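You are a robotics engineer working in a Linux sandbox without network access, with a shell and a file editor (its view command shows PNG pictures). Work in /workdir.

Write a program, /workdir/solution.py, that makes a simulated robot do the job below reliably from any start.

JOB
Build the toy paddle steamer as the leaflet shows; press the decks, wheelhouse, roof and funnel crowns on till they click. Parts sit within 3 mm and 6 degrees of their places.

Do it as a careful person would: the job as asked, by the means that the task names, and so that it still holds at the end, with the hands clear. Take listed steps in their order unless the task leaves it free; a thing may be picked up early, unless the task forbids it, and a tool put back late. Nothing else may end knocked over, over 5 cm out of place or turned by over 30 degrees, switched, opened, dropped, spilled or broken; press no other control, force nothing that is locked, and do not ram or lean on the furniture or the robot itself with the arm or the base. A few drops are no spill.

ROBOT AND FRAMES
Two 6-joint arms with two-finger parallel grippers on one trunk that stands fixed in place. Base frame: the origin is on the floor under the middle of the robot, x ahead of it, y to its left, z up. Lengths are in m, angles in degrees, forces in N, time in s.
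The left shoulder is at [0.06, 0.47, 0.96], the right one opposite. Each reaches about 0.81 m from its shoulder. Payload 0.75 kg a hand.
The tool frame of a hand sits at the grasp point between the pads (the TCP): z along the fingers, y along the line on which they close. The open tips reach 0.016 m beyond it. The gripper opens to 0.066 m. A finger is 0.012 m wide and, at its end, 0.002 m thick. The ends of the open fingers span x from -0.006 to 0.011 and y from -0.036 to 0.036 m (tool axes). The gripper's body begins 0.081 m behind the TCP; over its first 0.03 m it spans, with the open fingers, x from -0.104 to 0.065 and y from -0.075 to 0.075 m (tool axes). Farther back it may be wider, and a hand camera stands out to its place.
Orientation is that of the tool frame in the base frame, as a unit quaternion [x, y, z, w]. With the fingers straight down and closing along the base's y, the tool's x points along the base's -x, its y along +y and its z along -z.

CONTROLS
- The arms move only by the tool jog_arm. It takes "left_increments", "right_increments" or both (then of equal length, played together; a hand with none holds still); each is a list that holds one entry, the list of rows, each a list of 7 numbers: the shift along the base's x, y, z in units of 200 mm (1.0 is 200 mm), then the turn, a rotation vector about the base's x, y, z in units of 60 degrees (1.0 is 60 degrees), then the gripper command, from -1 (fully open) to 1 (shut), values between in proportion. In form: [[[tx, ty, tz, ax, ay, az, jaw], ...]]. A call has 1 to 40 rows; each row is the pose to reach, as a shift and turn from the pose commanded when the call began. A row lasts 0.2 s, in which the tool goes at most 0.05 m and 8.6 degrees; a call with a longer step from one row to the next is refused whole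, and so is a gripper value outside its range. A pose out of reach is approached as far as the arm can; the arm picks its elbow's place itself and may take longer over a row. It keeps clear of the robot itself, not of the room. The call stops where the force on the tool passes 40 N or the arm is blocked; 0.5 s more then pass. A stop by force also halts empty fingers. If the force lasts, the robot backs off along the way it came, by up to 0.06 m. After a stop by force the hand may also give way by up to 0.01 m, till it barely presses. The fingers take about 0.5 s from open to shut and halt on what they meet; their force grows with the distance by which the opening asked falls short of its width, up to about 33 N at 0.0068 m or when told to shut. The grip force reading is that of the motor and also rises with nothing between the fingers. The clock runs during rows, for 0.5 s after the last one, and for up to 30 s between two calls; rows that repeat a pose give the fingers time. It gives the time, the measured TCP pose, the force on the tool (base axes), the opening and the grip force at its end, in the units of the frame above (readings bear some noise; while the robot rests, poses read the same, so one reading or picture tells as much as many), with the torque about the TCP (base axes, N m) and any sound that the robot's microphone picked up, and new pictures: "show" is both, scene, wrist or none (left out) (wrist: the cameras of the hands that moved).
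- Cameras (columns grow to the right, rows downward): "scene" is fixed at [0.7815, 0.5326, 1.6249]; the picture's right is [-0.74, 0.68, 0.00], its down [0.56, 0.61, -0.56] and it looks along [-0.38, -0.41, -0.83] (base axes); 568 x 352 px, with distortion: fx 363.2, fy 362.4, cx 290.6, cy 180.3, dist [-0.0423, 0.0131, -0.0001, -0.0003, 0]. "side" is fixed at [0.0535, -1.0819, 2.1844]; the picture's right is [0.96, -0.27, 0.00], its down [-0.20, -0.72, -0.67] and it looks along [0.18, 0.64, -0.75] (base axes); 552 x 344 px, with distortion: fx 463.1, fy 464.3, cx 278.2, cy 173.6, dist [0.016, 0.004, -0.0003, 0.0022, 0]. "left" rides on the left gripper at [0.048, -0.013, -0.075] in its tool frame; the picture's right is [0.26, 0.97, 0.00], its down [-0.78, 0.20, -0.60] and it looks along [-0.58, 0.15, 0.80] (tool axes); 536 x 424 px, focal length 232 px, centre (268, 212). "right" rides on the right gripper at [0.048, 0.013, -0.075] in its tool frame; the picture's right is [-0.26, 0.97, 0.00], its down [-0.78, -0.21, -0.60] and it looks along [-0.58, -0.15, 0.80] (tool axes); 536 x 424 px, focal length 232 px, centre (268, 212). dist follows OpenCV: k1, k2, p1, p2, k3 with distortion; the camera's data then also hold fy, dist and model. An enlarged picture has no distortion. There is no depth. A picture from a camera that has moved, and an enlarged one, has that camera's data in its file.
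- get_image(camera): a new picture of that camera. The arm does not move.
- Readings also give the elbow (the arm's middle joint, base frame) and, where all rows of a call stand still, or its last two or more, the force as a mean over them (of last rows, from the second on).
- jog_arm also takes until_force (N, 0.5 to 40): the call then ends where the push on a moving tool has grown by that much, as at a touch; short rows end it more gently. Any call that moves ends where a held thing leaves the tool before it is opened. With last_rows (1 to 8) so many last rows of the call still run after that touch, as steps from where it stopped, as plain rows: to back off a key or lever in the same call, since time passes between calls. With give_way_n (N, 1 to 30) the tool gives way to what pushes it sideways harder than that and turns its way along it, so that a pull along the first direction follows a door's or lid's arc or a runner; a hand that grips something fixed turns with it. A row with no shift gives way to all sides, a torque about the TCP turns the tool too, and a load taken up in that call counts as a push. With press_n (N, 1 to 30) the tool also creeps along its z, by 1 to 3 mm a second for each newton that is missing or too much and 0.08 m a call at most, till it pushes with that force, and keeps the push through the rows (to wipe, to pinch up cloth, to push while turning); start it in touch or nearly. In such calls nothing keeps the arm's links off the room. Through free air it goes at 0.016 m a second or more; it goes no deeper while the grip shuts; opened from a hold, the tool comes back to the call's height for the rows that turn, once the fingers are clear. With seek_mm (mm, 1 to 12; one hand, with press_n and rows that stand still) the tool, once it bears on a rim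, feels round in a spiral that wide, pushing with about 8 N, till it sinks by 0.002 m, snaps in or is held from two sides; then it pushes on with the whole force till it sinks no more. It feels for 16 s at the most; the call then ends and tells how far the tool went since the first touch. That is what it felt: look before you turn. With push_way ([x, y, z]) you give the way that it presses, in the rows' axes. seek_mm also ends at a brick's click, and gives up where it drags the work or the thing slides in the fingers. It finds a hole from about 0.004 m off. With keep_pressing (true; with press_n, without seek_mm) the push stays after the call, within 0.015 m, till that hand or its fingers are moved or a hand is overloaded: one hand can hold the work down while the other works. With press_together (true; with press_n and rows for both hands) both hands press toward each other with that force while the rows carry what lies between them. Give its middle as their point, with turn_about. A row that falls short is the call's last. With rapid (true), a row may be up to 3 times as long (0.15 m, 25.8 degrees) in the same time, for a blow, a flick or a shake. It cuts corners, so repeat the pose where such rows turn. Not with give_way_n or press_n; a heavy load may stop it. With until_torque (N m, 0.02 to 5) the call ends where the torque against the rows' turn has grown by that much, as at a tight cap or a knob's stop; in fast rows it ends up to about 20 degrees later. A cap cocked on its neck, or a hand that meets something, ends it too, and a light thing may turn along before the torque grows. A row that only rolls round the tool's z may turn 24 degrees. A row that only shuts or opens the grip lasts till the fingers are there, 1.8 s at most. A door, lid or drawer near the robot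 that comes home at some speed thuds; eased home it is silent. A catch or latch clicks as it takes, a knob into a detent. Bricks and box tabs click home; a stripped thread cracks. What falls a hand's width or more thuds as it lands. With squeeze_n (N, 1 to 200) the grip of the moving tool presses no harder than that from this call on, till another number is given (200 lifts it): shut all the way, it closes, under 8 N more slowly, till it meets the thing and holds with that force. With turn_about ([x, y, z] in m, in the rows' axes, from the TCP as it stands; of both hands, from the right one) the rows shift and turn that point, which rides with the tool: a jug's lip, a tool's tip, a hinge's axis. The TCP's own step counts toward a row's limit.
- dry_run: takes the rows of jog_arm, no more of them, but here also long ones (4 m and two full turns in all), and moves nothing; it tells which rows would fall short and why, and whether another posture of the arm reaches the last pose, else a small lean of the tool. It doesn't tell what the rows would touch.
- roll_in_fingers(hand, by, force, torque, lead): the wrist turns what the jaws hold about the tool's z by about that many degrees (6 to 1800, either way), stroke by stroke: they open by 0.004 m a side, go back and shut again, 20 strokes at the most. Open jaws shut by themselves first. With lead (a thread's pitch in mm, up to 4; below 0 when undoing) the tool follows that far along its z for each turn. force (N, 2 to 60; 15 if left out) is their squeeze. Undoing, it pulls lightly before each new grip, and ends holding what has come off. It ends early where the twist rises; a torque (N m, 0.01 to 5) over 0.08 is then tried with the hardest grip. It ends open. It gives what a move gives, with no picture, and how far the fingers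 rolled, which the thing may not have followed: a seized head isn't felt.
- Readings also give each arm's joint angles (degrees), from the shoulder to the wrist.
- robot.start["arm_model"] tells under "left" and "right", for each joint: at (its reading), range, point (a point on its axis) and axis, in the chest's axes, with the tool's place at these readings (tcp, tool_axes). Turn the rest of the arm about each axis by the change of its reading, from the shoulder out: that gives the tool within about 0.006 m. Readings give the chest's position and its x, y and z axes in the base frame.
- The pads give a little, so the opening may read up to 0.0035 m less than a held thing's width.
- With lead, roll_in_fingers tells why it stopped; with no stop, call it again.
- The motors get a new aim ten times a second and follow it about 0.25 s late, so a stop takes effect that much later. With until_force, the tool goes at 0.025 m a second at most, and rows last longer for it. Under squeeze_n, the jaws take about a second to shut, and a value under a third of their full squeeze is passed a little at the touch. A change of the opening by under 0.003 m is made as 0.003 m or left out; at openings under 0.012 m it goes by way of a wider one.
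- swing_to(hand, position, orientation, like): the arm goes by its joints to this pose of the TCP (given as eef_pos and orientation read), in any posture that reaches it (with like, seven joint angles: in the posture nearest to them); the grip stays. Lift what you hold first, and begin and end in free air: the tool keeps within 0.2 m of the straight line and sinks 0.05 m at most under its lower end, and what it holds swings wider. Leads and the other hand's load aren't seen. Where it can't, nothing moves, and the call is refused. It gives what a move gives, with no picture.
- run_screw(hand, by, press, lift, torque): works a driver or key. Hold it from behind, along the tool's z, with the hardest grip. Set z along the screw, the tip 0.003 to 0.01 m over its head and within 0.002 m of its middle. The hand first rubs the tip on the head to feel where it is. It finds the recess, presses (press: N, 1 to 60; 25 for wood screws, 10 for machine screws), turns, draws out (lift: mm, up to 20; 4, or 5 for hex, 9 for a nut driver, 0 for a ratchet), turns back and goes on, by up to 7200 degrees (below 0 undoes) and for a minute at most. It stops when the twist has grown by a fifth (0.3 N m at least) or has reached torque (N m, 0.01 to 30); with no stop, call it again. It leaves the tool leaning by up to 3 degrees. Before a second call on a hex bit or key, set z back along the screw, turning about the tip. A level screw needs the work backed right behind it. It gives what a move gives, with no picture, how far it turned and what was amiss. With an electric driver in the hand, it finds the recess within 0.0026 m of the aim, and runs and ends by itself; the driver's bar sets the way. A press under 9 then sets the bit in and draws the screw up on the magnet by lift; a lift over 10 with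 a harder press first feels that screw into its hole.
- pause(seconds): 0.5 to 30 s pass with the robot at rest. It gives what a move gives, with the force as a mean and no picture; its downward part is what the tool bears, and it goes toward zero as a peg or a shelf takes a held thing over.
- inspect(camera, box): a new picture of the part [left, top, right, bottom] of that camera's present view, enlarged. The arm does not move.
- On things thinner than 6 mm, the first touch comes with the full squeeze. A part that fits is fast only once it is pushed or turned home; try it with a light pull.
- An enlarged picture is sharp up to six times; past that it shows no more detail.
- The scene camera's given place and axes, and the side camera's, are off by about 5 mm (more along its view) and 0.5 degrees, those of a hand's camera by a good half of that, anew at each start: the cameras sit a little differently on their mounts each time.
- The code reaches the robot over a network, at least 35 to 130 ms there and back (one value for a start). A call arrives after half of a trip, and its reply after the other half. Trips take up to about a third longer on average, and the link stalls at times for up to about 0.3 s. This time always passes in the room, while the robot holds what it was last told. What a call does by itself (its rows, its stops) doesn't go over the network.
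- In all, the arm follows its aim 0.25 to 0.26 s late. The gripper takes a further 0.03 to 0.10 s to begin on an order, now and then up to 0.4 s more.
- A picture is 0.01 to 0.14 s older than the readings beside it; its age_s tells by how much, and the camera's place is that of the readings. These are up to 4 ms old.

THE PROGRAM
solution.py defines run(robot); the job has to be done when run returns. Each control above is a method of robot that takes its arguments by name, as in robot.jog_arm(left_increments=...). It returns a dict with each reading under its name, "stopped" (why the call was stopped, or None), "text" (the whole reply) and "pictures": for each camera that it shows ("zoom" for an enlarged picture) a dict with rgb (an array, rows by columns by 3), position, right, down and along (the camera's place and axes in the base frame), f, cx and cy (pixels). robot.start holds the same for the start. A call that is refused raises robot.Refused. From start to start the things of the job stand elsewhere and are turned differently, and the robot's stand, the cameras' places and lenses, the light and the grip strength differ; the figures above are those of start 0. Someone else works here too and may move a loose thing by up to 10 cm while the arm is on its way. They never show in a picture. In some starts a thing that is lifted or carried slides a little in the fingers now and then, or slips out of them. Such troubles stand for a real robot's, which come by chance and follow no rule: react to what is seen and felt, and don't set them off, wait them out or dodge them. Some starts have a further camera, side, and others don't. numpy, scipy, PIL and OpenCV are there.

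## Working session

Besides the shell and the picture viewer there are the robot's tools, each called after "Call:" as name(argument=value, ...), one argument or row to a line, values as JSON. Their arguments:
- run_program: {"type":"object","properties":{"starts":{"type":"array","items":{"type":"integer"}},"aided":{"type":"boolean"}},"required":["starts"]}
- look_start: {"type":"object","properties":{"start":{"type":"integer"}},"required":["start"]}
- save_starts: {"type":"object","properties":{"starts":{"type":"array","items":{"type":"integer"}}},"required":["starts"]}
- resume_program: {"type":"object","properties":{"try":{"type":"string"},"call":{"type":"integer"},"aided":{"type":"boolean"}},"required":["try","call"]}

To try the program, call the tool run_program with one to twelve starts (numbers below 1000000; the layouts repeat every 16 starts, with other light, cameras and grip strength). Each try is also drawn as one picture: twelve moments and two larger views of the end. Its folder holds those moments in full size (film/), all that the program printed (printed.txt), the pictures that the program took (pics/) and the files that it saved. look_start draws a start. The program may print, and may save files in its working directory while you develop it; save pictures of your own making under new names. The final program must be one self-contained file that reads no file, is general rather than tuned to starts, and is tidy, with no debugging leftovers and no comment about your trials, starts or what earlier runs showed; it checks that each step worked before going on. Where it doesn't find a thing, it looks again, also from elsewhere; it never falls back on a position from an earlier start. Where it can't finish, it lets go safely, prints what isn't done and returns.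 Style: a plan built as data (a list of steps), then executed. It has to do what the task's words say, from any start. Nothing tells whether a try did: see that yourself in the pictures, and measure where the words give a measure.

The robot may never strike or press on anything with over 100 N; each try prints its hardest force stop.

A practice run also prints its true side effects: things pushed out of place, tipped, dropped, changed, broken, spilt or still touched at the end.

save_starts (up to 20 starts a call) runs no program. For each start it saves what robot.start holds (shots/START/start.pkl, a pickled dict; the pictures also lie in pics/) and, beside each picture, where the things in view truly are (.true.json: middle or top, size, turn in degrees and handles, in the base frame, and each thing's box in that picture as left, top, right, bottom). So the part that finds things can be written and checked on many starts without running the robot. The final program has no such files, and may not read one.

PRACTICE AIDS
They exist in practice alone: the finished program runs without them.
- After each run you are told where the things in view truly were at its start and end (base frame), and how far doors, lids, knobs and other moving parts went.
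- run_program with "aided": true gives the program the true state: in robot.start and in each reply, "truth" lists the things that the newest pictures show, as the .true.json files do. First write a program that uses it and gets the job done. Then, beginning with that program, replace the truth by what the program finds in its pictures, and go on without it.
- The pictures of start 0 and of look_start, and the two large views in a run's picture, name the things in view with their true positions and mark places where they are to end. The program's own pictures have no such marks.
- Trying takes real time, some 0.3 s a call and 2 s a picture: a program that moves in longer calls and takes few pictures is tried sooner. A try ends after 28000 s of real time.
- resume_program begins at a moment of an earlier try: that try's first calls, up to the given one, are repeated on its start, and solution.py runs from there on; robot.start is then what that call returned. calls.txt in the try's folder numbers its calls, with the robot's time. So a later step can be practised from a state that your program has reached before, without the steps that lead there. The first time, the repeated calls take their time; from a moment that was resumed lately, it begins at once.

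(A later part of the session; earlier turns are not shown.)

```bash
cd /workdir && cat src/c_parts.py src/d_sight.py
```

```text
from b_solids import *


# ---------------------------------------------------------------- the kit (millimetres)

def pocket(size_x, size_y, x):
    mouth = Loft([[(x + i * (size_x / 2 + cut), j * (size_y / 2 + cut), z)
                   for i, j in ((1, 1), (-1, 1), (-1, -1), (1, -1))] for cut, z in ((0, 10.5), (1.5, 12.01))])
    return Solid('red', block(size_x + 6, size_y + 6, 4, 12, x), [block(size_x, size_y, 4, 10.51, x), mouth])


def outrigger(near, far):
    cuts = ([(-127.5, 33), (-120.5, 33), (-117.5, 36.01), (-130.5, 36.01)],
            [(-127.5, 24.5), (-120.5, 24.5), (-120.5, 33.01), (-127.5, 33.01)])
    return Solid('red', block(46, far - near, 16, 36, -117, (near + far) / 2),
                 [plate(cut, near - 0.01, far + 0.01) for cut in cuts])


def hull_shape():
    rim = np.array(mirrored([(-94, 34.6), (-92.8, 35.8), (69.4, 35.9), (77.4, 35.1), (87.3, 32.5), (97.2, 29.7),
                             (107.1, 26), (115.1, 21.3), (123, 15), (133.9, 5.4), (135.9, 1.6)]))
    inward = unit(np.roll(rim, -1, 0) - rim)[:, ::-1] * (1, -1)
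    before = np.roll(inward, 1, 0)
    inward = (inward + before) / (1 + np.sum(inward * before, 1))[:, None]
    body = Loft([[(x, y, z) for x, y in rim + cut * inward] for cut, z in ((1, 0), (0, 1), (0, 35.15), (0.85, 36))])
    recess = prism(mirrored([(-89.1, 29.4), (67.8, 29.4), (80.1, 17.2)]), 28, 36.01)
    return Shape(Solid('red', body, [recess, block(154.8, 52, 4, 28.01, -8.3), peg(4.6, 22, 36.01, 93)]),
                 Solid('red', peg(4.5, 36, 48, 119, bevel=1)), pocket(44.8, 22.8, -56), pocket(56.8, 18.8, 32),
                 outrigger(26.6, 34.6), outrigger(-34.6, -26.6))


def pillar_holes(x, top):
    return [body for i in (-59, 59) for y in (-19, 19) for body in
            bore(3.7, 1, top, x + i, y, 1.2) + [Lathe([(4.9, -0.01), (3.7, 1)], x + i, y)]]


def ring_shape():
    around = np.radians([-90, -50, -15, 15, 50, 90])
    return Shape(Solid('striped', Lathe(list(zip(9.3 + 3.8 * np.cos(around), 4 + 4 * np.sin(around)))),
                       [Lathe([(9.3, -0.01), (6.3, 1.3)]), peg(5.5, 1.29, 6.71), Lathe([(6.3, 6.7), (9.3, 8.01)])]))


def wheel_shape():
    blade = np.array(mirrored([(25, 1.3), (-25, 1.3)]))
    return Shape(Solid('steel', peg(2.9, -35, 35)),
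                 Solid('orange', peg(18.7, -24.7, -21.6)), Solid('orange', peg(18.7, 21.6, 24.7)),
                 *[Solid('orange', prism(blade @ turn(Z * k * 45 * DEG)[:2, :2], -24, 24)) for k in range(4)])


def rack_shape():
    holes = [body for k in range(4) for body in bore(3.7, 10, 18, 45 * k, -44, 1.2)] + [peg(4.7, 4, 18.01)]
    return Shape(Solid('beech', block(180, 84, 0, 18, 70, -22), holes),
                 Solid('beech', peg(2.5, 18, 31.6, 75)), Solid('beech', peg(3, 18, 29.6, 130)))


METALS = ('steel', 'grey')
SHAPES = dict(
    hull=hull_shape(), rack=rack_shape(), ring=ring_shape(), wheel=wheel_shape(),
    motor=Shape(Solid('grey', block(44, 22, 0, 20)),
                *[Solid('brass', peg(r, 20, 20.5, x), exact=False) for x, r in ((0, 9), (12.7, 4), (-12.7, 4))]),
    ballast=Shape(Solid('steel', block(56, 18, 0, 14))),
    main=Shape(Solid('cream', prism(mirrored([(-84, 29), (72, 29), (84, 17)]), 0, 8), pillar_holes(-5, 8)),
               Solid('white', block(69.4, 33.4, 8, 17.4, -5, bevel=1.5))),
    saloon=Shape(Solid('blue', block(76, 40, 0, 26), [block(70, 34, -0.01, 26.01)])),
    pillar=Shape(Solid('pale', peg(6.1, 7.3, 32.7)), Solid('pale', peg(3.5, 32.7, 40, bevel=1.1)),
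                 Solid('pale', Lathe([(2.4, 0), (3.5, 1.1), (3.5, 7.3)]))),
    upper=Shape(Solid('white', block(138, 56, 0, 7, bevel=0.7), pillar_holes(0, 7)),
                Solid('white', block(21.4, 31.4, 7, 13, 35, bevel=1.5)),
                Solid('white', peg(5, 7, 20, -37, bevel=1)), Solid('white', peg(5, 7, 20, -3, bevel=1))),
    funnel=Shape(Solid('yellow', peg(9.45, 0, 26.5), [peg(5.15, -0.01, 26.51)]),
                 Solid('red', peg(9.65, 26.5, 32), [peg(9.45, 26.49, 32.01)]),
                 Solid('yellow', peg(9.45, 26.5, 44), bore(5.15, 26.5, 44, sink=0.9))),
    house=Shape(Solid('teal', block(28, 38, 0, 24), [block(22, 32, -0.01, 24.01)])),
    crown=Shape(Solid('black', peg(13, 0, 12.7), bore(5.4, 7, 12.7, sink=2.4) + [peg(9.8, -0.01, 7)])),
    roof=Shape(Solid('red', block(34, 44, 6.1, 9.7, bevel=0.5)), Solid('red', block(21.4, 31.4, 0, 6.1)),
               Solid('yellow', peg(6.1, 9.7, 20, bevel=2))),
    mast=Shape(Solid('brown', peg(6, 14, 76)), Solid('brown', peg(3, 76, 94, bevel=0.9)),
               Solid('brown', peg(4.2, 0, 14))),
    flag=Shape(Solid('green', peg(6.4, 0, 18), bore(3.2, 0, 18)),
               Solid('green', plate([(-5.9, 1.3), (-31.8, 9), (-5.9, 16.7)], -1.2, 1.2))),
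)


def pinches(width, heading, heights, places=((0, 0, 0),), cost=0):
    """Ways to pinch a part at these heights, the best first, and at these (x, y, cost).

    The heading is that of the closing line: None for any, 'up' for along the part's upright.
    """
    return [((x, y, z), heading, width, cost + extra + 0.6 * rank)
            for rank, z in enumerate(heights) for x, y, extra in places]


class Kind:
    """A sort of part.

    `symmetry` turns about its upright look alike, and so does a `reversible` one upside down.
    It rests with its direction `up` upward, at first `lifts` above the table.
    """

    def __init__(self, name, shape, colour, pinches=(), symmetry=1, reversible=False, up=(0, 0, 1), lifts=(0,)):
        self.name, self.shape, self.colour = name, SHAPES.get(shape, shape), colour
        self.pinches, self.symmetry, self.up, self.lifts = pinches, symmetry, up, lifts
        self.palette = list(dict.fromkeys(['table', colour] + [solid.colour for solid in self.shape.solids]))
        self.palette += ['dusk'] * any(metal in self.palette for metal in METALS)
        overs = [at(), frame(2 * Z * self.shape.middle[2], turn(X * math.pi))][:1 + reversible]
        self.turns = np.array([over @ at(yaw=360 * k / symmetry) for over in overs for k in range(symmetry)])

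    def rests(self):
        """Every direction of the part that can point up while it lies on the table."""
        planes, ups = ConvexHull(self.shape.corners - self.shape.corners.mean(0)).equations, [self.up]
        for plane in planes[np.argsort(-planes[:, 3])]:
            balanced = (planes[:, :3] @ (-plane[3] * plane[:3]) + planes[:, 3]).max() < 1e-6
            lowest = planes[planes[:, :3] @ plane[:3] > 0.95, 3].max() < plane[3] + 0.01 * MM
            if balanced and lowest and (self.turns[:, :3, :3] @ -plane[:3] @ np.transpose(ups)).max() < 0.75:
                ups.append(tuple(-plane[:3]))
        return tuple(ups)

    def distinct(self, rotations, tolerance):
        """These rotations of the part, without those that look like an earlier one."""
        kept = np.zeros((0, 3, 3))
        for rotation in rotations:
            if not (np.einsum('aij,bij->ab', kept, rotation @ self.turns[:, :3, :3]) > 1 + 2 * math.cos(tolerance)).any():
                kept = np.concatenate([kept, rotation[None]])
        return kept

    def doubles(self, pose):
        """This pose and those others of about the same bulk that could be taken for it."""
        corners, middle = self.shape.corners, self.shape.middle
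        size, quarters = np.ptp(corners, axis=0), sorted(Rotation.create_group('O').as_matrix(), key=lambda r: -r.trace())
        quarters = [r for r in quarters if (abs(r) @ size / size).max() < 1.45 and (r[2, 2] > 0.9 or size.max() < 0.2)]
        poses = pose @ frame(middle, self.distinct(quarters, 20 * DEG)) @ frame(-middle)
        lowest = carry_all(poses, corners)[..., 2].min(1)
        return shifted(poses, np.outer(lowest[0] - lowest, Z))


ROUND = 24
HULL = Kind('hull', 'hull', 'red',
            pinches(10, 90, [19], [(x, y, abs(x - 10) / 40) for x in (-25, 10, 45) for y in (31, -31)]))
RACK = Kind('rack', 'rack', 'beech')
MOTOR = Kind('motor', 'motor', 'grey', pinches(22, 90, [10, 12.5, 15]) + pinches(44, 0, [10], cost=3), 2)
BALLAST = Kind('ballast', 'ballast', 'steel', pinches(18, 90, [7, 9, 11]) + pinches(56, 0, [7], cost=4), 2, True)
MAIN_DECK = Kind('main deck', 'main', 'cream',
                 pinches(33.4, 90, [11, 12.3, 13.6], [(-3, 0, 0), (-27, 0, 1), (17, 0, 1)]))
WHEEL = Kind('paddle wheel', 'wheel', 'orange',
             pinches(49.4, 'up', [0], [(9.2, 3.8, 0), (12, 5, 0.7)]) + pinches(5.8, None, [32.5], cost=8),
             8, True, up=(0.924, 0.383, 0))
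SALOON = Kind('saloon', 'saloon', 'blue', pinches(40, 90, [13, 17], [(0, 0, 0), (20, 0, 1), (-20, 0, 1)])
              + pinches(3, 0, [17, 21], [(36.5, 0, 5), (-36.5, 0, 5)]), 2, True)
PILLAR = Kind('pillar', 'pillar', 'pale', pinches(12.2, 90, [23, 27, 19]), ROUND, True)
UPPER_DECK = Kind('upper deck', 'upper', 'white',
                  pinches(10, None, [11, 13], [(-3, 0, 0), (-37, 0, 3)]) + pinches(31.4, 90, [10.5], [(35, 0, 3)]))
FUNNEL = Kind('funnel', 'funnel', 'yellow', pinches(19, 90, [30, 22, 36]), ROUND)
WHEELHOUSE = Kind('wheelhouse', 'house', 'teal', pinches(38, 90, [12, 17]) + pinches(28, 0, [12, 17]), 2, True)
CROWN = Kind('crown', 'crown', 'black', pinches(26, 90, [5.5, 7.5]), ROUND)
ROOF = Kind('roof', 'roof', 'red', pinches(12.2, None, [13, 15]) + pinches(44, 90, [6.5], cost=1), 2)
MAST = Kind('mast', 'mast', 'brown', pinches(11.6, 90, [58, 45]), ROUND, lifts=(4,))
RING = Kind('life ring', 'ring', 'striped', pinches(26, 90, [2.5, 4, 5]), ROUND, True, lifts=(25,))
FLAG = Kind('flag', 'flag', 'green',
            pinches(2.4, 90, [8], [(-17, 0, 0), (-21, 0, 0.6)]) + pinches(12.8, None, [8, 11], cost=4)
            + pinches(12.8, 25, [9], [(1.35, -2.9, 8)]) + pinches(12.8, -25, [9], [(1.35, 2.9, 8)])
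            + pinches(18, 'up', [9]), 1, True, lifts=(0, 8, 17.5))

# What lies on the table, in the order in which it is easiest to find.
KIT = [HULL, MAIN_DECK, WHEEL, UPPER_DECK, ROOF, FUNNEL, FUNNEL, MAST, RING, RACK, SALOON, WHEELHOUSE,
       BALLAST, MOTOR, PILLAR, PILLAR, PILLAR, PILLAR, CROWN, CROWN, FLAG]


# ---------------------------------------------------------------- the leaflet

@dataclass(eq=False)
class Step:
    """Fit a part of some kind to an earlier one."""
    name: str
    kind: Kind
    onto: str
    seat: np.ndarray        # the part's pose on that one
    depth: float            # how far it goes in (mm)
    click: bool = False     # whether it has to be pressed home
    drop: float = 0         # how far above its seat it is let go (mm)
    force: float = 30       # the most that it is pressed with while it is held (N)
    tucked: bool = False    # whether its seat has no lead-in, so that a corner has to go first


PLAN = [
    Step('motor', MOTOR, 'hull', at(-56, 0, 4), 8),
    Step('ballast', BALLAST, 'hull', at(32, 0, 4), 8, drop=3),
    Step('main deck', MAIN_DECK, 'hull', at(-4.6, 0, 28), 8, click=True, force=40, tucked=True),
    Step('paddle wheel', WHEEL, 'hull', at(-124, 0, 27.5) @ frame(rotation=turn(X * 90 * DEG)) @ at(yaw=67.5), 11,
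         drop=3, force=5),
    Step('saloon', SALOON, 'main deck', at(-5, 0, 8), 9.4),
    Step('aft port pillar', PILLAR, 'main deck', at(-64, 19, 0.7), 7.3),
    Step('aft starboard pillar', PILLAR, 'main deck', at(-64, -19, 0.7), 7.3),
    Step('forward port pillar', PILLAR, 'main deck', at(54, 19, 0.7), 7.3),
    Step('forward starboard pillar', PILLAR, 'main deck', at(54, -19, 0.7), 7.3),
    Step('upper deck', UPPER_DECK, 'main deck', at(-5, 0, 34), 6.7, click=True, force=40),
    Step('aft funnel', FUNNEL, 'upper deck', at(-37, 0, 7), 13),
    Step('forward funnel', FUNNEL, 'upper deck', at(-3, 0, 7), 13),
    Step('wheelhouse', WHEELHOUSE, 'upper deck', at(35, 0, 7), 6, click=True),
    Step('aft crown', CROWN, 'aft funnel', at(0, 0, 37), 7, click=True),
    Step('forward crown', CROWN, 'forward funnel', at(0, 0, 37), 7, click=True),
    Step('roof', ROOF, 'wheelhouse', at(0, 0, 18), 6, click=True, force=40),
    Step('mast', MAST, 'hull', at(93, 0, 22), 14),
    Step('life ring', RING, 'hull', at(119, 0, 36), 12, drop=2),
    Step('flag', FLAG, 'mast', at(0, 0, 76), 18, drop=0.5, force=5),
]

# Where each part belongs in the hull's frame.
BERTHS = functools.reduce(lambda berths, step: berths | {step.name: berths[step.onto] @ step.seat}, PLAN, {'hull': at()})
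from c_parts import *


# ---------------------------------------------------------------- pictures

WOOD = np.array([0.80, 0.69, 0.53], np.float32)     # the table's colour once balanced

# Ranges of hue (degrees), saturation and value in a balanced picture.
COLOURS = {
    'table': ((27, 38), (0.26, 0.56), (0.25, 1.20)),
    'beech': ((26, 38), (0.36, 0.72), (0.25, 1.20)),
    'red': ((-15, 10), (0.40, 1.00), (0.14, 1.30)),
    'orange': ((13, 27), (0.68, 1.00), (0.22, 1.30)),
    'yellow': ((35, 58), (0.64, 1.00), (0.25, 1.40)),
    'cream': ((42, 58), (0.41, 0.85), (0.40, 1.40)),
    'brass': ((33, 58), (0.38, 0.90), (0.32, 1.40)),
    'green': ((85, 142), (0.33, 1.00), (0.12, 1.20)),
    'teal': ((152, 198), (0.30, 1.00), (0.12, 1.20)),
    'blue': ((208, 242), (0.35, 1.00), (0.14, 1.30)),
    'brown': ((16, 27), (0.60, 0.95), (0.18, 0.68)),
    'white': ((-180, 180), (0.00, 0.21), (0.50, 2.00)),
    'pale': ((-180, 180), (0.00, 0.28), (0.45, 2.00)),
    'steel': ((-180, 180), (0.00, 0.17), (0.45, 2.00)),
    'grey': ((-180, 180), (0.00, 0.22), (0.18, 0.62)),
    'dusk': ((-180, 180), (0.00, 1.00), (0.00, 0.50)),
    'black': ((-180, 180), (0.00, 1.00), (0.00, 0.28)),
}


def misfit(colour, hsv, bad_light=np.inf):
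    """How far each of these pixels lies outside a colour's range; 1 is clearly outside.

    What shade, or glare on the table, could explain counts for no more than `bad_light`.
    """
    if colour == 'striped':
        return np.minimum(misfit('orange', hsv, bad_light), misfit('white', hsv, bad_light))
    (h0, h1), (s0, s1), (v0, v1) = COLOURS[colour]
    hue = 180 - abs(180 - abs(hsv[..., 0] - (h0 + h1) / 2)) - (h1 - h0) / 2
    saturation = np.maximum(s0 - hsv[..., 1], hsv[..., 1] - s1)
    value = np.maximum(np.minimum(v0 - hsv[..., 2], 0.08 * bad_light), hsv[..., 2] - v1)
    total = np.maximum(hue / 4, np.maximum(saturation, value) / 0.08).clip(0)
    if colour == 'table' and bad_light < 1:
        return np.minimum(total, bad_light + misfit('white', hsv))
    return total


def likeness(colour, hsv):
    """How well (0 to 1) each of these pixels passes for a colour."""
    return (1 - misfit(colour, hsv)).clip(0)


def shaded(colours, normals, up):
    """These colours of surfaces as they appear: metal is bright only where it faces up."""
    return np.where(np.isin(colours, METALS) & (normals @ up < 0.5), 'dusk', colours)


def camera_pose(picture):
    axes = np.array([picture['right'], picture['down'], picture['along']], float).T
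    return frame(picture['position'], turn(turn_vector(axes)))


def wood_colour(picture):
    """The colour that the table has in a picture which shows much of it, whatever the camera's colour cast."""
    rgb = cv2.blur(picture['rgb'], (3, 3)) / np.float32(255)
    spots = carry(inverse(camera_pose(picture)), np.mgrid[0.36:0.58:0.005, -0.4:0.3:0.005, 0.74:1].reshape(3, -1).T)
    places = spots[None, :, :2] / spots[:, 2:] * picture['f'] + (picture['cx'], picture['cy'])
    middling = cv2.remap(rgb, places.astype(np.float32), None, cv2.INTER_NEAREST)[0]
    rough = np.median(middling[middling.min(1) > 0.5 * np.percentile(middling.min(1), 85)], 0)
    hue, saturation, value = cv2.split(cv2.cvtColor(rgb * (WOOD / rough), cv2.COLOR_RGB2HSV))
    wooden = (abs(hue - 37) < 15) & (abs(saturation - 0.36) < 0.18) & (value > 0.38)
    return np.median(rgb[wooden & (value >= np.percentile(value[wooden], 30))], axis=0)


def sharpened(whole, tiles):
    """A picture at twice its size, with (box, enlarged picture) tiles pasted in."""
    rgb = cv2.resize(whole['rgb'], None, fx=2, fy=2, interpolation=cv2.INTER_CUBIC)
    for (left, top, right, bottom), tile in tiles:
        part = rgb[2 * top:2 * bottom, 2 * left:2 * right]
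        part[:] = np.minimum(cv2.resize(tile['rgb'], part.shape[1::-1]) * (part.mean() / tile['rgb'].mean()), 255)
    return dict(whole, rgb=rgb, **{key: 2 * whole[key] for key in ('f', 'cx', 'cy')})


class Picture:
    """A hand camera's picture, colour-balanced on the table's wood."""

    def __init__(self, picture, wood):
        self.focal, self.up = picture['f'], camera_pose(picture)[2, :3]
        self.centre = np.array([picture['cx'], picture['cy']]) - 0.5
        raw = cv2.GaussianBlur(picture['rgb'].astype(np.float32) / 255, (0, 0), 0.8)
        self.size = np.array(raw.shape[1::-1])
        self.rgb = raw * (WOOD / wood)

    def hsv(self):
        return cv2.cvtColor(self.rgb, cv2.COLOR_RGB2HSV)

    def map_of(self, colour):
        """How well each pixel passes for a colour, its surroundings considered."""
        like = likeness(colour, self.hsv)
        if colour == 'striped':
            for stripe in ('orange', 'white'):
                like *= ndimage.maximum_filter(like * likeness(stripe, self.hsv), round(self.focal / 12))
            like = ndimage.grey_closing(like, 5)
        if colour == 'pale':
            around = cv2.medianBlur((self.hsv[..., 1] * 255).astype(np.uint8), min(round(self.focal / 5) | 1, 255))
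            like *= np.clip((np.minimum(around / 255, 0.4) - self.hsv[..., 1] - 0.035) / 0.05, 0, 1)
        return like

    def project(self, points):
        """The pixels of points given in the camera's frame."""
        return points[..., :2] / np.maximum(points[..., 2:], 0.005) * self.focal + self.centre

    def rays(self, pixels):
        flat = (pixels - self.centre) / self.focal
        return unit(np.concatenate([flat, np.ones_like(flat[..., :1])], -1))

    def shows(self, pixels, border=3):
        return ((pixels >= border) & (pixels <= self.size - 1 - border)).all(-1)

    def sample(self, pixels):
        return cv2.remap(self.rgb, pixels.astype(np.float32), None, cv2.INTER_LINEAR,
                         borderMode=cv2.BORDER_REPLICATE)


# ---------------------------------------------------------------- fitting a shape to edges

class Outline:
    """Points on the edges that a shape would show; poses are in the camera's frame."""

    def __init__(self, picture, shape, pose, others):
        segments = shape.segments(-pose[:3, 3] @ pose[:3, :3])
        distance = length(carry(pose, shape.middle))
        which, along = dotted(segments, max(shape.radius / 45, 1 * MM, 3 * distance / picture.focal))
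        step = segments[which, 1] - segments[which, 0]
        local = segments[which, 0] + along[:, None] * step
        points = carry(pose, local)
        placed = [(shape, pose)] + others
        rows = np.flatnonzero(picture.shows(picture.project(points)))
        step = unit(step) @ pose[:3, :3].T
        grazing = 1 / np.maximum(length(np.cross(step, unit(points))), 0.25)
        rows = rows[cast(placed, unit(points[rows]))[0] > length(points[rows]) - 1.3 * MM * grazing[rows]]
        points, step, count = points[rows], step[rows], len(rows)
        pixels = picture.project(points)
        tangent = unit(picture.project(points + step * 0.1 * MM) - pixels)
        across = tangent[:, ::-1] * (1, -1)
        gap = np.maximum(0.4 * MM * picture.focal / points[:, 2:], 1.3)
        sides = picture.rays(np.array([pixels - gap * across, pixels + gap * across]))
        depth, owner, colour, normal = (
            values.reshape(2, count, *values.shape[1:]) for values in cast(placed, sides.reshape(-1, 3)))
        facing = np.where(owner == 0, abs(np.sum(normal * sides, -1)), 1)
        depth = (np.minimum(depth, 9) - length(points)) * np.minimum(3 * facing, 1)
        colour = shaded(colour, normal, picture.up)
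        slack = (1.5 * MM + 4 * gap[:, 0] * points[:, 2] / picture.focal) * grazing[rows]
        rim = (colour[0] != colour[1]) | (owner[0] != owner[1])
        crease = (np.sum(normal[0] * normal[1], -1) < 0.8) | (abs(depth[0] - depth[1]) > slack)
        own = ((owner == 0) & (abs(depth) < 1.5 * slack)).any(0)
        covered = ((owner > 0) & (depth < -slack)).any(0)
        keep = (rim | crease) & own & ~covered
        self.which, self.along = which[rows][keep], along[rows][keep]
        self.local, self.pixels, self.across = local[rows][keep], pixels[keep], across[keep]
        self.colours, self.glancing = colour[:, keep], facing[:, keep] < 0.18
        self.contrast = self.colours[0] != self.colours[1]

    def evidence(self, picture, reach):
        """For each point, how much each offset across the edge looks like that edge.

        Gives the scores (zero but at gradient peaks) and the offsets' sub-pixel places.
        """
        steps = np.arange(-reach - 3, reach + 4)
        grid = self.pixels[:, None] + steps[:, None] * self.across[:, None]
        along = (self.across[:, ::-1] * (1, -1))[:, None]
        rgb = (picture.sample(grid - along) + picture.sample(grid + along)) / 2
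        slope = length(rgb[:, 2:] - rgb[:, :-2])
        before, here, after = slope[:, 1:-3], slope[:, 2:-2], slope[:, 3:-1]
        peak = (here >= before) & (here > after)
        place = steps[3:-3] + np.where(peak, (after - before) / (4 * here - 2 * (before + after) + 1e-9), 0)
        hsv = cv2.cvtColor(rgb, cv2.COLOR_RGB2HSV)
        misfits = np.zeros((2,) + rgb.shape[:2])
        for colour in set(self.colours.ravel()):
            for side, chosen in enumerate(self.colours == colour):
                misfits[side, chosen] = misfit(colour, hsv[chosen], 0.5)
        own = np.minimum([misfits[0, :, :-6], misfits[1, :, 6:]], [misfits[0, :, 1:-5], misfits[1, :, 5:-1]])
        beyond = np.stack([misfits[0, :, 6:], misfits[1, :, :-6]])
        distinct = (beyond - own).clip(0, 1) * (1 - own / 6)
        like = np.where(self.contrast[:, None], np.maximum(1 - own, distinct), 1 - own / 3).clip(0)
        like = np.maximum(like, 0.7 * self.glancing[..., None])
        like = np.where((self.colours == 'table')[..., None], np.maximum(like, 0.7 * beyond[::-1].clip(0, 1)), like)
        fitting = np.prod(0.15 + 0.85 * like, 0)
        strength = here ** 2 / (here ** 2 + 0.045 ** 2)
        return peak * strength * fitting * np.where(self.contrast, 1, 0.6)[:, None], place

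    def offsets(self, picture, pose):
        """The points' offsets across their edges at this pose, and the rates by twist."""
        points = carry(pose, self.local)
        offset = np.sum((picture.project(points) - self.pixels) * self.across, 1)
        depth = points[:, 2:]
        rate = np.c_[self.across, -np.sum(self.across * points[:, :2] / depth, 1)] * picture.focal / depth
        return offset, np.c_[rate, np.cross(points - pose[:3, 3], rate)]


@dataclass
class Fit:
    pose: np.ndarray            # in the camera's frame
    information: np.ndarray     # what the edges tell about a twist of that pose
    pull: np.ndarray            # and which way they pull it
    quality: float              # the share of the outline that was found
    closeness: float            # the share that it matches exactly
    outline: Outline


DRAWS = np.random.default_rng(0).standard_normal((5, 400, 6))


def root(covariance):
    values, vectors = np.linalg.eigh(covariance)
    return vectors * np.sqrt(np.maximum(values, 1e-14))


def best_draw(score, rates, start):
    """The whitened twist near `start` under which the outline meets most evidence."""
    reach = score.shape[1] // 2
    rows = np.arange(0, len(score), 1 + len(score) // 200)
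    score, rates = score[rows], rates[rows]
    steps = np.arange(-reach, reach + 1)
    best, mean, scatter = start, start, np.eye(6) * 1.2
    for draws in DRAWS:
        blur = max(1.0, 0.35 * np.median(length(rates @ scatter)))
        kernel = np.exp(-0.5 * ((steps[:, None] - steps) / blur) ** 2)
        soft = np.pad((score ** 3 @ kernel ** 3) ** (1 / 3), ((0, 0), (1, 1)))
        tries = np.vstack([best, mean + draws @ scatter.T])
        columns = np.clip(np.rint((tries - start) @ rates.T).astype(int) + reach + 1, 0, 2 * reach + 2)
        merit = soft[np.arange(len(rows)), columns].mean(1) - 0.004 * np.sum(tries ** 2, 1)
        elite = tries[np.argsort(-merit)[:20]]
        best, mean = elite[0], elite[:8].mean(0)
        scatter = root((elite - mean).T @ (elite - mean) / len(elite) + 0.03 * scatter @ scatter.T)
    return best


def damped(score, misses, tolerance):
    """The edges' scores, lowered the more the farther they lie from where they should."""
    return score / (1 + (misses / tolerance[:, None]) ** 2 / 2) ** 2


def fit_shape(picture, shape, pose, covariance, others):
    """Fit a shape to the picture's edges, from a pose known to within `covariance`."""
    scale = root(covariance)
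    state = np.zeros(6)
    for coarse in (True, True, False):
        outline = Outline(picture, shape, nudged(pose, scale @ state), others)
        if len(outline.local) < 12:
            return None
        rates = outline.offsets(picture, nudged(pose, scale @ state))[1] @ scale
        doubt = np.percentile(length(rates), 80)
        score, place = outline.evidence(picture, int(np.clip(3 * doubt + 4, 6, 60)) if coarse else 6)
        if coarse:
            state = best_draw(score, rates, state)
        sharp, lenient = np.hypot(0.35, np.outer((0.12, 0.3), MM * picture.focal / carry(pose, outline.local)[:, 2]))
        rows = np.arange(len(score))
        for width in (4, 3, 2, 1.5, 1.5):
            offset, rates = outline.offsets(picture, nudged(pose, scale @ state))
            misses = place - offset[:, None]
            merits = damped(score, misses, width * sharp)
            miss, merit = misses[rows, merits.argmax(1)], merits.max(1)
            weight = merit / sharp ** 2 / (1 + merit.sum() / 30)
            information, pull = rates.T @ (rates * weight[:, None]), rates.T @ (weight * miss)
            change = np.linalg.solve(scale.T @ information @ scale + np.eye(6), scale.T @ pull - state)
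            state = state + change
        if np.percentile(abs(offset), 90) < 2.5:
            break
    outline.merit, outline.miss = merit, miss  # DEV
    shares = np.minimum([damped(score, misses, 1.5 * lenient).max(1) / 0.3, merit / 0.4], 1)
    quality, closeness = np.average(shares, 1, np.where(outline.contrast, 1, 0.3))
    return Fit(nudged(pose, scale @ state), information, pull - information @ scale @ change, quality, closeness, outline)
```

```bash
cd /workdir && cat src/i_look.py; cat src/g2_search.py
```

```text
from h_plan import *


# ---------------------------------------------------------------- getting about and taking stock

# Places to look from with the left hand (x, y, lean); the right hand has their mirror images.
NEAR_STATIONS = [(0.30, 0.04, 0), (0.27, 0.20, 0), (0.27, 0.36, 0), (0.36, 0.50, 0), (0.38, 0.28, 0)]
FAR_STATIONS = [(0.44, 0.06, 15), (0.52, 0.20, 10), (0.50, 0.36, 0)]
LOOKING_HEIGHT = 0.96
PARKING = (0.3, 0.4, 1.0)
WRIST = -Z * LINKS[5, 0]
SWAY = 12 * MM * np.array([X, -X, Y, -Y])
CRUISING = 62 * MM                              # how high an empty hand passes over the table at least
PROGRESS = np.linspace(-0.2, 1.2, 85)           # along a route, which dwells at both of its ends
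LEDGES = tuple(range(0, 112, 4))                # heights at which a fallen part may lie (mm)


def stance(arm, x, y, z, lean=0):
    """A pose with the fingers about downward, mirrored for the right arm."""
    side = np.sign(SHOULDERS[arm.side][1])
    return frame((x, side * y, z), turn(-Z * side * 15 * DEG) @ turn(Y * (180 - lean) * DEG))


class Lookout(Bench):
    """A bench whose arms move clear of things and look for them."""

    def __init__(self, robot):
        super().__init__(robot)
        self.fitted = {'table': self.table}
        self.parked = set()
        self.astray = []
        self.random = np.random.default_rng(0)

    @property
    def loose(self):
        return [thing for thing in self.things if thing.kind not in (HULL, RACK) and thing not in self.fitted.values()]

    @property
    def missing(self):
        return [kind for kind in dict.fromkeys(KIT) if len(self.of_kind(kind)) < KIT.count(kind)]

    def relief(self, *without):
        things = [thing for thing in self.things + self.astray if thing not in without]
        return Relief([(thing.shape, thing.pose) for thing in things], self.ground, self.floor)

    def detour(self, arm, poses):
        """The poses of a direct route, raised over the things and drawn back from the stands on the way."""
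        hand = [HAND_BODY, finger_points(round(max(arm.gap, arm.opening) / MM))]
        hand = np.concatenate(hand + [carry(arm.load.local, skin_points(arm.load.shape))] if arm.load else hand)
        relief, midway = self.relief(arm.load), 1 - 5 * abs(PROGRESS - PROGRESS.clip(0, 1))
        least = 0 if arm.load else CRUISING * np.minimum(length(poses[:, :3, 3] - poses[-1, :3, 3]) / 0.03, 1)
        for retreat in (0, 20, 45, 80, 130):
            path = shifted(poses, np.outer(midway, -retreat * MM * self.ground.stands[:3, 0]))
            points = carry_all(path, hand)
            room = [relief.headroom(points + sway) - 12 * MM for sway in SWAY] + [points[..., 2].min(1) - self.floor - least]
            need = path[:, 2, 3] - np.min(room, 0)
            need = np.minimum(np.maximum.accumulate(need), np.maximum.accumulate(need[::-1])[::-1])
            path[:, 2, 3] = np.maximum(path[:, 2, 3], ndimage.maximum_filter1d(need, 9))
            if self.ground.stand_gap(carry_all(path[midway > 0.99], hand), self.floor).min() > 25 * MM:
                break
        return path

    def route(self, arm, goal):
        """Joint angles that lead up, across and down to the goal, or to the nearest safe place above it."""
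        start, end, shares = arm.pose_at(arm.angles), arm.angles_for(goal), PROGRESS.clip(0, 1)[:, None]
        if np.isnan(end).any():
            raise Mishap('a place is out of reach')
        rotations = np.array([arm.pose_at(angles)[:3, :3] for angles in arm.angles + shares * (end - arm.angles)])
        poses = frame((1 - shares) * carry(start, WRIST) + shares * carry(goal, WRIST) - rotations @ WRIST, rotations)
        poses = self.detour(arm, poses) if self.ground else poses
        wrists = carry_all(poses, WRIST[None])[:, 0] - arm.shoulder.pose[:3, 3]
        poses = shifted(poses, -unit(wrists) * (length(wrists)[:, None] - 0.598).clip(0))
        return arm.angles_for(np.r_[shifted(start, np.linspace(0 * Z, poses[0, :3, 3] - start[:3, 3], 8)), poses])

    def park(self, arm):
        if arm not in self.parked:
            arm.follow(self.route(arm, stance(arm, *PARKING)))
            self.parked.add(arm)

    def travel(self, arm, goal):
        self.park(self.arms[arm is self.arms[0]])
        self.parked.discard(arm)
        arm.follow(self.route(arm, goal))

    def panorama(self, arm, pose):
        """A wide view from this pose, or from farther off the stands, sharpened where it shows things far away."""
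        while self.ground and self.ground.stand_gap(carry(pose, HAND_BODY), self.floor).min() < 45 * MM:
            pose = at(x=-10) @ pose
        self.travel(arm, pose)
        whole = self.robot.get_image(camera=arm.side)['pictures'][arm.side]
        tiles = [(box, self.robot.inspect(camera=arm.side, box=box)['pictures']['zoom'])
                 for box in ([20, 0, 288, 212], [248, 0, 516, 212])]
        if arm not in self.wood:
            self.wood[arm] = wood_colour(whole)
        view = View(sharpened(whole, tiles), self.wood[arm], arm)
        self.measure_fingers(view)
        return view

    def adopt_base(self, clues, poses, known, covariance, least):
        """Adopt the hull or the rack at one of these poses; if it was `known` before, it stays the same thing."""
        poses = np.reshape(poses + ([known.pose] if known else []), (-1, 4, 4))
        found = adopt(self, clues, poses, covariance, least)
        if found and known:
            known.put(self.table, self.things.pop().local, spread(1.5, 1.5, 0.1, 0.05, 0.05, 1))
            self.things += [known] + known.riders
        return known or found

    def find_rack(self, views):
        """The rack is as wooden as the table, so it is found from the mast and the ring on it."""
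        clues, poses = [Clues(view, RACK, self.things) for view in views], []
        for mast, ring in zip(self.of_kind(MAST), self.of_kind(RING)):
            x, y = ring.local[:2, 3] - mast.local[:2, 3]
            poses.append(self.table.pose @ at(*mast.local[:2, 3] / MM, yaw=math.atan2(y, x) / DEG))
        if rack := self.adopt_base(clues, poses, self.fitted.get('rack'), spread(3, 3, 0.1, 0.05, 0.05, 2), 0):
            self.fitted['rack'] = rack

    def find_boat(self, views):
        """Find the hull with all that is fitted to it so far."""
        known = self.fitted.get('hull')
        kind = Kind('boat', known.whole, 'red') if known else HULL
        clues = [Clues(view, kind, self.things) for view in views]
        found = [pair for clue in clues for pair in search([clue], self.ground, self.floor, (HULL.up,), (0,))[:1]]
        poses = [double for _, pose in sorted(found, key=lambda pair: -pair[0])[:4] for double in HULL.doubles(pose)]
        self.adopt_base(clues, poses, known, spread(15, 15, 0.1, 0.05, 0.05, 5), GOOD_FIT)

    def find_parts(self, kind, views, ups, lifts, tilt, least):
        """Look in the views for the missing parts of a kind, resting within `tilt` degrees of these ways up."""
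        clues = [Clues(view, kind, self.things) for view in views]
        found = [(merit, double) for merit, pose in search(clues, self.ground, self.floor, ups, lifts, tilt) if merit > 0.15
                 for double in kind.doubles(pose) if ups is kind.rests or double[2, :3] @ pose[2, :3] > 0.9]
        doubt = spread(4, 4, 0.1 + tilt / 4, tilt, tilt, max(tilt, 5))
        while found and kind in self.missing:
            poses = np.array([pose for _, pose in found])
            middles = carry_all(poses, kind.shape.middle[None])[:, 0]
            rivals = length(middles - middles[0]) < (2 if lifts is LEDGES else 0.6) * kind.shape.radius
            adopt(self, clues, poses[rivals], doubt, max(least, 1 - found[0][0]))
            found = list(itertools.compress(found, ~rivals))

    def review(self, views, least):
        """Forget the loose things that are not where they were, and find what is missing.

        A part is taken to lie flat if that fits with the quality `least`.
        """
        for thing in self.loose:
            near = [view for view in views if length(view.camera[:3, 3] - thing.middle) < 0.4]
            qualities = [quality for view in near if (quality := self.measure(view, thing)) is not None]
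            if len(qualities) > 1 and max(qualities) < GOOD_FIT:
                self.note('GONE', thing.kind.name, qualities)  # DEV
                self.things.remove(thing)
        for kind in self.missing:
            if kind is HULL:
                self.find_boat(views)
            elif kind is RACK:
                self.find_rack(views)
            else:
                tilt = 12 if kind is WHEEL else 3 if any(kind.lifts) else 0.05
                self.find_parts(kind, views, (kind.up,), kind.lifts, tilt, least)
        for lifts, tilt, quality in (((0,), 1, least), (LEDGES, 12, GOOD_FIT)):
            for kind in self.missing:
                if kind not in (HULL, RACK):
                    self.find_parts(kind, views, kind.rests, lifts, tilt, quality)

    def take_stock(self):
        """Look over the whole table with both hands and find the kit."""
        views = []
        for arms, stations in ((self.arms[::-1], NEAR_STATIONS), (self.arms, FAR_STATIONS)):
            views += [self.panorama(arm, stance(arm, x, y, LOOKING_HEIGHT, lean)) for arm in arms for x, y, lean in stations]
            self.ground = Ground(views, self.things, self.floor)
        self.find_boat(views)
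        self.ground = Ground(views, self.things, self.floor)
        self.review(views, GOOD_FIT)
        self.ground = Ground(views, self.things, self.floor)
        self.note('stock', [kind.name for kind in self.missing], self.floor)  # DEV
        views.clear()
        if self.missing:
            self.hunt(np.array([0.45, 0.3, 0]))

    def hunt(self, near):
        """Look from new places, first from close around a point, until nothing is missing."""
        views, (dx, dy) = [], self.random.uniform(-0.025, 0.025, 2)
        for arm in sorted(self.arms, key=lambda arm: stretch(arm, near)):
            arm.gap, y = WIDEST, near[1] * np.sign(SHOULDERS[arm.side][1])
            close = np.array([[stance(arm, near[0] + ahead + dx / 2, y + aside + dy, self.floor + 0.13, lean) for lean in (0, 15, 30)]
                              for ahead, aside in ((0, 0.07), (-0.05, 0), (0, -0.07))])
            close = [poses[strains.argmin()] for poses, strains in zip(close, strain(arm, close)) if strains.min() < 9]
            far = [stance(arm, x + dx, y + dy, LOOKING_HEIGHT - 0.02, lean) for x, y, lean in NEAR_STATIONS + FAR_STATIONS]
            far = [pose for pose in far if not np.isnan(arm.angles_for(pose)).any()]
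            far.sort(key=lambda pose: length((pose[:3, 3] + 0.05 * X - near)[:2]))
            for group in (close + far[:2], far[2:]):
                views += [self.panorama(arm, pose) for pose in group]
                self.review(views, 0.7)
                self.note('hunt', [kind.name for kind in self.missing])  # DEV
                if not self.missing:
                    return
from g_bench import *


# ---------------------------------------------------------------- searching by colour

LIGHT = {'white', 'pale', 'steel', 'striped'}
ALIKE = {'white': LIGHT, 'pale': LIGHT | {'grey'}, 'steel': LIGHT | {'grey'}, 'striped': LIGHT | {'orange'},
         'grey': LIGHT | {'grey', 'black'}, 'brown': {'brown', 'orange', 'red'}, 'yellow': {'yellow', 'orange'},
         'cream': {'cream', 'yellow'}, 'dusk': set(COLOURS), 'black': set(COLOURS) - {'white', 'cream'}}


@functools.cache
def silhouette(kind, direction, up):
    """Points on a part and just beside it as seen along a direction, their colours and their weights."""
    shape, sight = kind.shape, unit(np.array(direction, float))
    across = np.linalg.svd(sight[None])[2][1:]
    flat = (shape.corners - shape.middle) @ across.T
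    step = math.sqrt(ConvexHull(flat).volume / 300)
    margin = max(1, 2.5 * MM / step)
    (u0, v0), (u1, v1) = flat.min(0) - (margin + 1.4) * step, flat.max(0) + (margin + 1.4) * step
    grid = np.moveaxis(np.mgrid[u0:u1:step, v0:v1:step], 0, -1)
    rays = unit(grid @ across + 50 * sight)
    depth, _, colour, normal = cast([(shape, frame(50 * sight - shape.middle))], rays.reshape(-1, 3))
    depth, colour = depth.reshape(grid.shape[:2]), shaded(colour, normal, up).reshape(grid.shape[:2])
    gap, nearest = ndimage.distance_transform_edt(np.isinf(depth), return_indices=True)
    points = rays * depth[tuple(nearest)][..., None] + shape.middle - 50 * sight
    inside, beside = np.flatnonzero(gap == 0), np.flatnonzero((gap > margin) & (gap <= margin + 1))
    random = np.random.default_rng(0)
    inside, beside = random.permutation(inside)[:110], random.permutation(beside)[:50]
    weights = np.where(colour.ravel()[inside] == 'dusk', 0.4, 1)
    return (np.insert(points.reshape(-1, 3)[np.r_[inside, beside]], 3, 1, 1).T.astype(np.float32),
            np.array([kind.palette.index(name) for name in colour.ravel()[np.r_[inside, beside]]]),
            np.r_[weights / weights.sum(), np.full(len(beside), 1 / len(beside))])


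class Clues:
    """What a view says for and against a part's colours at each pixel, known things aside."""

    def __init__(self, view, kind, things):
        self.view, self.kind, self.camera = view, kind, view.camera
        covers = view.covers(things)
        covered = np.any(list(covers.values()), 0)
        self.votes = np.zeros((len(kind.palette), *view.size[::-1] + 2), np.float32)
        strictness = 1 if kind.colour in ('white', 'pale', 'steel', 'grey', 'black') else 0.4
        wooden = likeness('table', view.hsv)
        against = (0.2 + 0.6 * wooden * (view.hsv[..., 2] > 0.45)) * ~covered
        self.votes[0, 1:-1, 1:-1] = 0.5 * strictness * (wooden - 1) * ~covered
        for index, colour in enumerate(kind.palette[1:], 1):
            like = view.map_of(colour)
            for other in covers.keys() & ALIKE.get(colour, {colour}):
                like[covers[other] > 0] = 0
            self.votes[index, 1:-1, 1:-1] = like - (1 - like) * against
            self.votes[0, 1:-1, 1:-1] = np.minimum(self.votes[0, 1:-1, 1:-1], -1.6 * strictness * like * (colour == kind.colour))

    def score(self, poses):
        """How well (-1 to 1) the view bears out each of these poses."""
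        ups = np.rint(poses[:, 2, :3] * (self.kind.colour in METALS)).astype(int)
        poses = inverse(self.camera) @ poses
        middles = poses[:, :3, :3] @ self.kind.shape.middle + poses[:, :3, 3]
        rows = np.flatnonzero(self.view.shows(self.view.project(middles), -100))
        directions = np.rint(4 * np.einsum('ni,nij->nj', unit(middles), poses[:, :3, :3]))[rows].astype(int)
        keys, scores = np.c_[directions, ups[rows]] @ 9 ** np.arange(6), np.zeros(len(poses))
        lens = np.c_[np.eye(3, 2) * self.view.focal, [*self.view.centre + 1.5, 1]]
        projections = (lens @ poses[:, :3]).swapaxes(0, 1).astype(np.float32)
        for key, first in zip(*np.unique(keys, return_index=True)):
            points, colours, weights = silhouette(self.kind, tuple(directions[first]), tuple(ups[rows[first]]))
            chosen = rows[keys == key]
            across, down, ahead = projections[:, chosen] @ points
            columns, lines = (across / ahead).astype(int), (down / ahead).astype(int)
            places = np.ravel_multi_index((colours, lines, columns), self.votes.shape, mode='clip')
            scores[chosen] = self.votes.take(places) @ weights
        return np.maximum(scores, scores / 4)

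    def proposals(self, rotations, spots):
        """The few poses about these spots on the table that this view favours most."""
        shape, eye, floor = self.kind.shape, self.camera[:3, 3], spots[0, 2]
        spots = spots + Z * shape.middle[2]
        pixels = self.view.project(carry(inverse(self.camera), spots))
        shown = self.view.shows(pixels, 0)
        window = round(1.3 * shape.girth * self.view.focal / (eye[2] - floor))
        density = cv2.blur(self.votes[1, 1:-1, 1:-1].clip(0), (window, window))
        spots = spots[shown][density[tuple(np.rint(pixels[shown]).astype(int).T[::-1])] > 0.1]
        heights = floor - ((shape.corners - shape.middle) @ rotations[:, 2].T).min(0)
        middles = eye + (spots - eye)[:, None] * ((heights - eye[2]) / (spots[:, 2:] - eye[2]))[..., None]
        poses = frame(middles - rotations @ shape.middle, rotations).reshape(-1, 4, 4)
        return leaders(shape, poses, self.score(poses), 8)


def leaders(shape, poses, scores, count):
    """The best poses with a positive score, no two of them at one place."""
    middles, chosen = poses[:, :3, :3] @ shape.middle + poses[:, :3, 3], []
    while len(chosen) < count and (scores > 0).any():
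        chosen.append(scores.argmax())
        scores = np.where(length(middles - middles[chosen[-1]]) < 0.7 * shape.radius, 0, scores)
    return poses[chosen]


@functools.cache
def attitudes(kind, ups):
    """The rotations that point one of these directions of a part upward, look-alikes left out."""
    step = np.clip(5 * MM / kind.shape.radius, 10 * DEG, 20 * DEG)
    return kind.distinct([turn(Z * yaw) @ Rotation.align_vectors([Z], [up])[0].as_matrix()
                          for up in ups for yaw in np.arange(0, math.tau, step)], 0.6 * step)


@functools.cache
def tumbles(kind):
    """Rotations of a part all round, look-alikes left out."""
    return kind.distinct(Rotation.random(3000, 0).as_matrix(), 16 * DEG)


def polish(clues, pose, deviations):
    """Climb from a pose to the one that all views together favour."""
    middle, random = clues[0].kind.shape.middle, np.random.default_rng(0)
    for scale in (1, 1, 0.7, 0.5, 0.35, 0.25):
        twists = random.standard_normal((120, 6)) * np.sqrt(np.diag(deviations)) * scale
        rotations = Rotation.from_rotvec(twists[:, 3:]).as_matrix() @ pose[:3, :3]
        poses = frame(carry(pose, middle) + twists[:, :3] - rotations @ middle, rotations)
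        best = np.argsort(-sum(clue.score(poses) for clue in clues))[:5]
        pose = nudged(pose @ frame(middle), twists[best].mean(0)) @ frame(-middle)
    return pose


def merits(clues, poses):
    """How well the two best views bear out each pose, less what any view holds against it."""
    scores = np.sort([clue.score(poses) for clue in clues], 0)
    return scores[-2:].mean(0) + scores.clip(max=0).sum(0) / 2


def search(clues, ground, floor, ups, lifts, tilt=0):
    """Poses at which the views seem to show a part, with their merits, the best first."""
    kind, poses, loose = clues[0].kind, [np.zeros((0, 4, 4))], len(ups) > 1
    pitch, margin = 2 * MM + kind.shape.girth / 7, max(2 * kind.shape.girth - 50 * MM, (4 + 20 * loose) * MM)
    spots = np.mgrid[0.15:0.8:pitch, -0.72:0.62:pitch, :1].reshape(3, -1).T + Z * floor
    spots = spots[ground.offshore(spots) < margin + 15 * MM]
    for clue in clues:
        for pose in clue.proposals(attitudes(kind, ups), spots):
            toward = clue.camera[:3, 3] - carry(pose, kind.shape.middle)
            poses.append(shifted(pose, np.outer(lifts, toward / toward[2]) * MM))
    poses = np.concatenate(poses)
    poses, found = poses[ground.offshore(carry_all(poses, kind.shape.middle[None])[:, 0]) < margin], []
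    deviations = spread(2.5, 2.5, 2 * (len(lifts) > 1), tilt * loose, tilt * loose, 12 if loose else 6)
    for pose in leaders(kind.shape, poses, merits(clues, poses), 8):
        witnesses = [clue for clue in clues if clue.score(pose[None])[0] > 0]
        pose = polish(witnesses, pose, deviations)
        rivals = [pose]
        if loose and len(lifts) > 1:
            turned = frame(carry(pose, kind.shape.middle), tumbles(kind)) @ frame(-kind.shape.middle)
            rivals += [polish(witnesses, turned[row], deviations) for row in np.argsort(-merits(clues, turned))[:2]]
        found += zip(merits(clues, np.array(rivals)), rivals)
    return sorted(found, key=lambda pair: -pair[0])


def clashes(bench, thing):
    """Whether a part would reach well into the table or into a known thing."""
    return thing.kind.pinches and (thing.corners[:, 2].min() < bench.floor - 4 * MM or any(
        other.shape.contains(carry(inverse(other.pose), thing.corners), 2.5 * MM) for other in bench.things))


def adopt(bench, clues, poses, covariance, least):
    """Take a part among the known things, at that one of these poses where its edges fit best, if well enough."""
    def fits(thing, scores):
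        qualities = (bench.measure(clues[index].view, thing) for index in np.argsort(-scores) if scores[index])
        return (quality for quality in qualities if quality is not None)

    belief, kind = bench.belief, clues[0].kind
    before = best = None, (), belief.mean, belief.covariance
    for pose, scores in zip(poses, np.transpose([clue.score(poses) for clue in clues])):
        *_, belief.mean, belief.covariance = before
        thing = Thing(kind, bench.table, inverse(bench.table.pose) @ pose, covariance)
        remaining = fits(thing, scores)
        qualities = list(itertools.islice(remaining, 4))
        bench.note('adopt', kind.name, int(pose is not poses[0] and (pose != poses[0]).any()), 'least %.2f' % least, np.round(qualities, 2), thing.pose[:3, 3].round(3), thing.pose[2, :3].round(2))  # DEV
        qualities += [0.4] * (len(qualities) < 2)
        quality = np.average(qualities, weights=(1, 1, 1, 0.5)[:len(qualities)])
        if quality > least and not clashes(bench, thing):
            least, best = quality, (thing, remaining, belief.mean, belief.covariance)
    thing, remaining, belief.mean, belief.covariance = best
    if thing:
        list(itertools.islice(remaining, 4))
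        bench.things.append(thing)
    return thing


def mistaken(bench, view, thing):
    """Whether a close view shows that a part lies another way round than was thought; if so, that is put right."""
    others, scores, poses = [other for other in bench.things if other is not thing], [], []
    clues, axes = Clues(view, thing.kind, others), in_axes(view.camera[:3, :3])
    doubt = thing.doubt_from(view.arm.camera)[1] + axes.T @ spread(2, 2, 0.5, 0.1, 0.1, 3) @ axes
    for pose in thing.kind.doubles(thing.pose):
        fit = fit_shape(view, thing.shape, inverse(view.camera) @ pose, doubt, view.scene(others))
        poses.append(view.camera @ fit.pose if fit else pose)
        scores.append(fit.quality + clues.score(poses[-1][None])[0] if fit and fit.quality > GOOD_FIT else 0)
    if max(scores) < scores[0] + 0.06:
        return False
    bench.note('MISTAKEN', thing.kind.name, np.round(scores, 2))  # DEV
    thing.put(bench.table, inverse(bench.table.pose) @ poses[np.argmax(scores)], spread(2, 2, 1, 2, 2, 3))
    bench.measure(view, thing)
    return True


STAND_WIDTH, STAND_HEIGHT, STAND_LEAN = 430 * MM, 270 * MM, 30 * DEG


class Ground:
    """Where the table is bare or bears known things, and where the two leaflet stands are."""
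    CELL = 4 * MM
    GRID = np.moveaxis(np.mgrid[0:1:CELL, -0.8:0.8:CELL, :1][..., 0], 0, -1)

    def __init__(self, views, things, floor):
        grid, wood, total = self.GRID + Z * floor, 0, 0.004
        for view in views:
            points = carry(inverse(view.camera), grid)
            seen = ~np.any(list(view.covers(things).values()), 0)
            layers = np.stack([seen, seen * likeness('table', view.hsv) * (view.hsv[..., 2] > 0.35)], -1)
            layers = cv2.remap(layers.astype(np.float32), view.project(points).astype(np.float32), None, cv2.INTER_LINEAR)
            weight = (points[..., 2] > 0.01) * unit(view.camera[:3, 3] - grid)[..., 2] ** 4
            total, wood = total + weight * layers[..., 0], wood + weight * layers[..., 1]
        top = (wood > 0.6 * total) | self.under(thing.corners for thing in things)
        labels = ndimage.label(ndimage.binary_opening(ndimage.binary_closing(top, iterations=2), iterations=4))[0]
        top = labels == 1 + np.bincount(labels.ravel())[1:].argmax()
        top = ndimage.binary_fill_holes(top | ndimage.binary_closing(top, np.ones((3, 3)), 10))
        self.stands = self.foot_line(2 * wood / total - 1 + 0.004 / total)
        spanned = top | self.under([self.GRID[top]]) & (self.stand_gap(self.GRID, 0) > 10 * MM)
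        self.depth = (ndimage.distance_transform_edt(top) - ndimage.distance_transform_edt(~top)) * self.CELL
        self.beyond = ndimage.distance_transform_edt(~spanned) * self.CELL

    def foot_line(self, woodiness):
        """The middle of the stands' common foot line: the pose at which their outline best parts wood from card."""
        def contrast(poses):
            return (woodiness[self.cells(carry_all(poses, outside))] - woodiness[self.cells(carry_all(poses, inside))]).sum(-1)

        gaps = np.resize([3, 7, 12, 24], 200)[:, None] * MM
        edge = np.r_[np.linspace(Y, -Y, 160) * STAND_WIDTH, np.linspace(0 * X, 0.12 * X, 40) - Y * STAND_WIDTH]
        outside, inside = (edge + sign * gaps * np.repeat([X, Y], (160, 40), 0) for sign in (-1, 1))
        best = np.array([700, -50, 0])
        for steps in ((12, 25, 2), (3, 12, 0.4), (1, 2, 0.1)):
            tries = best + np.mgrid[-12:13, -12:13, -12:13].reshape(3, -1).T * steps
            rotations = Rotation.from_rotvec(tries * Z * DEG).as_matrix()
            best = tries[contrast(frame(tries * (MM, MM, 0), rotations)).argmax()]
        return at(*best[:2], yaw=best[2])

    def stand_gap(self, points, floor):
        """About how far these points are from the stands; the left one leans away, the right one this way."""
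        x, y, z = np.moveaxis(carry(inverse(self.stands), points - Z * floor), -1, 0)
        left = np.maximum(z * math.sin(STAND_LEAN) - x * math.cos(STAND_LEAN), -y)
        right = np.maximum(np.minimum(z / 5, 22 * MM) - x, y)
        return np.max([np.minimum(left, right), abs(y) - STAND_WIDTH, z - STAND_HEIGHT], 0)

    def under(self, outlines):
        """The cells beneath any of these sets of corners."""
        mask = np.zeros(self.GRID.shape[:2], np.uint8)
        for corners in outlines:
            cv2.fillConvexPoly(mask, cv2.convexHull(np.stack(self.cells(corners)[::-1], -1)), 1)
        return mask > 0

    def inland(self, points):
        """How far within the table's free top these points lie."""
        return self.depth[self.cells(points)]

    def offshore(self, points):
        """How far off the table these points lie, counting in the patches of it that glare hides."""
        return self.beyond[self.cells(points)]

    def cells(self, points):
        cells = np.rint((points[..., :2] - self.GRID[0, 0, :2]) / self.CELL).astype(np.int32)
        return tuple(np.moveaxis(np.clip(cells, 0, np.int32(self.GRID.shape[:2]) - 1), -1, 0))
```

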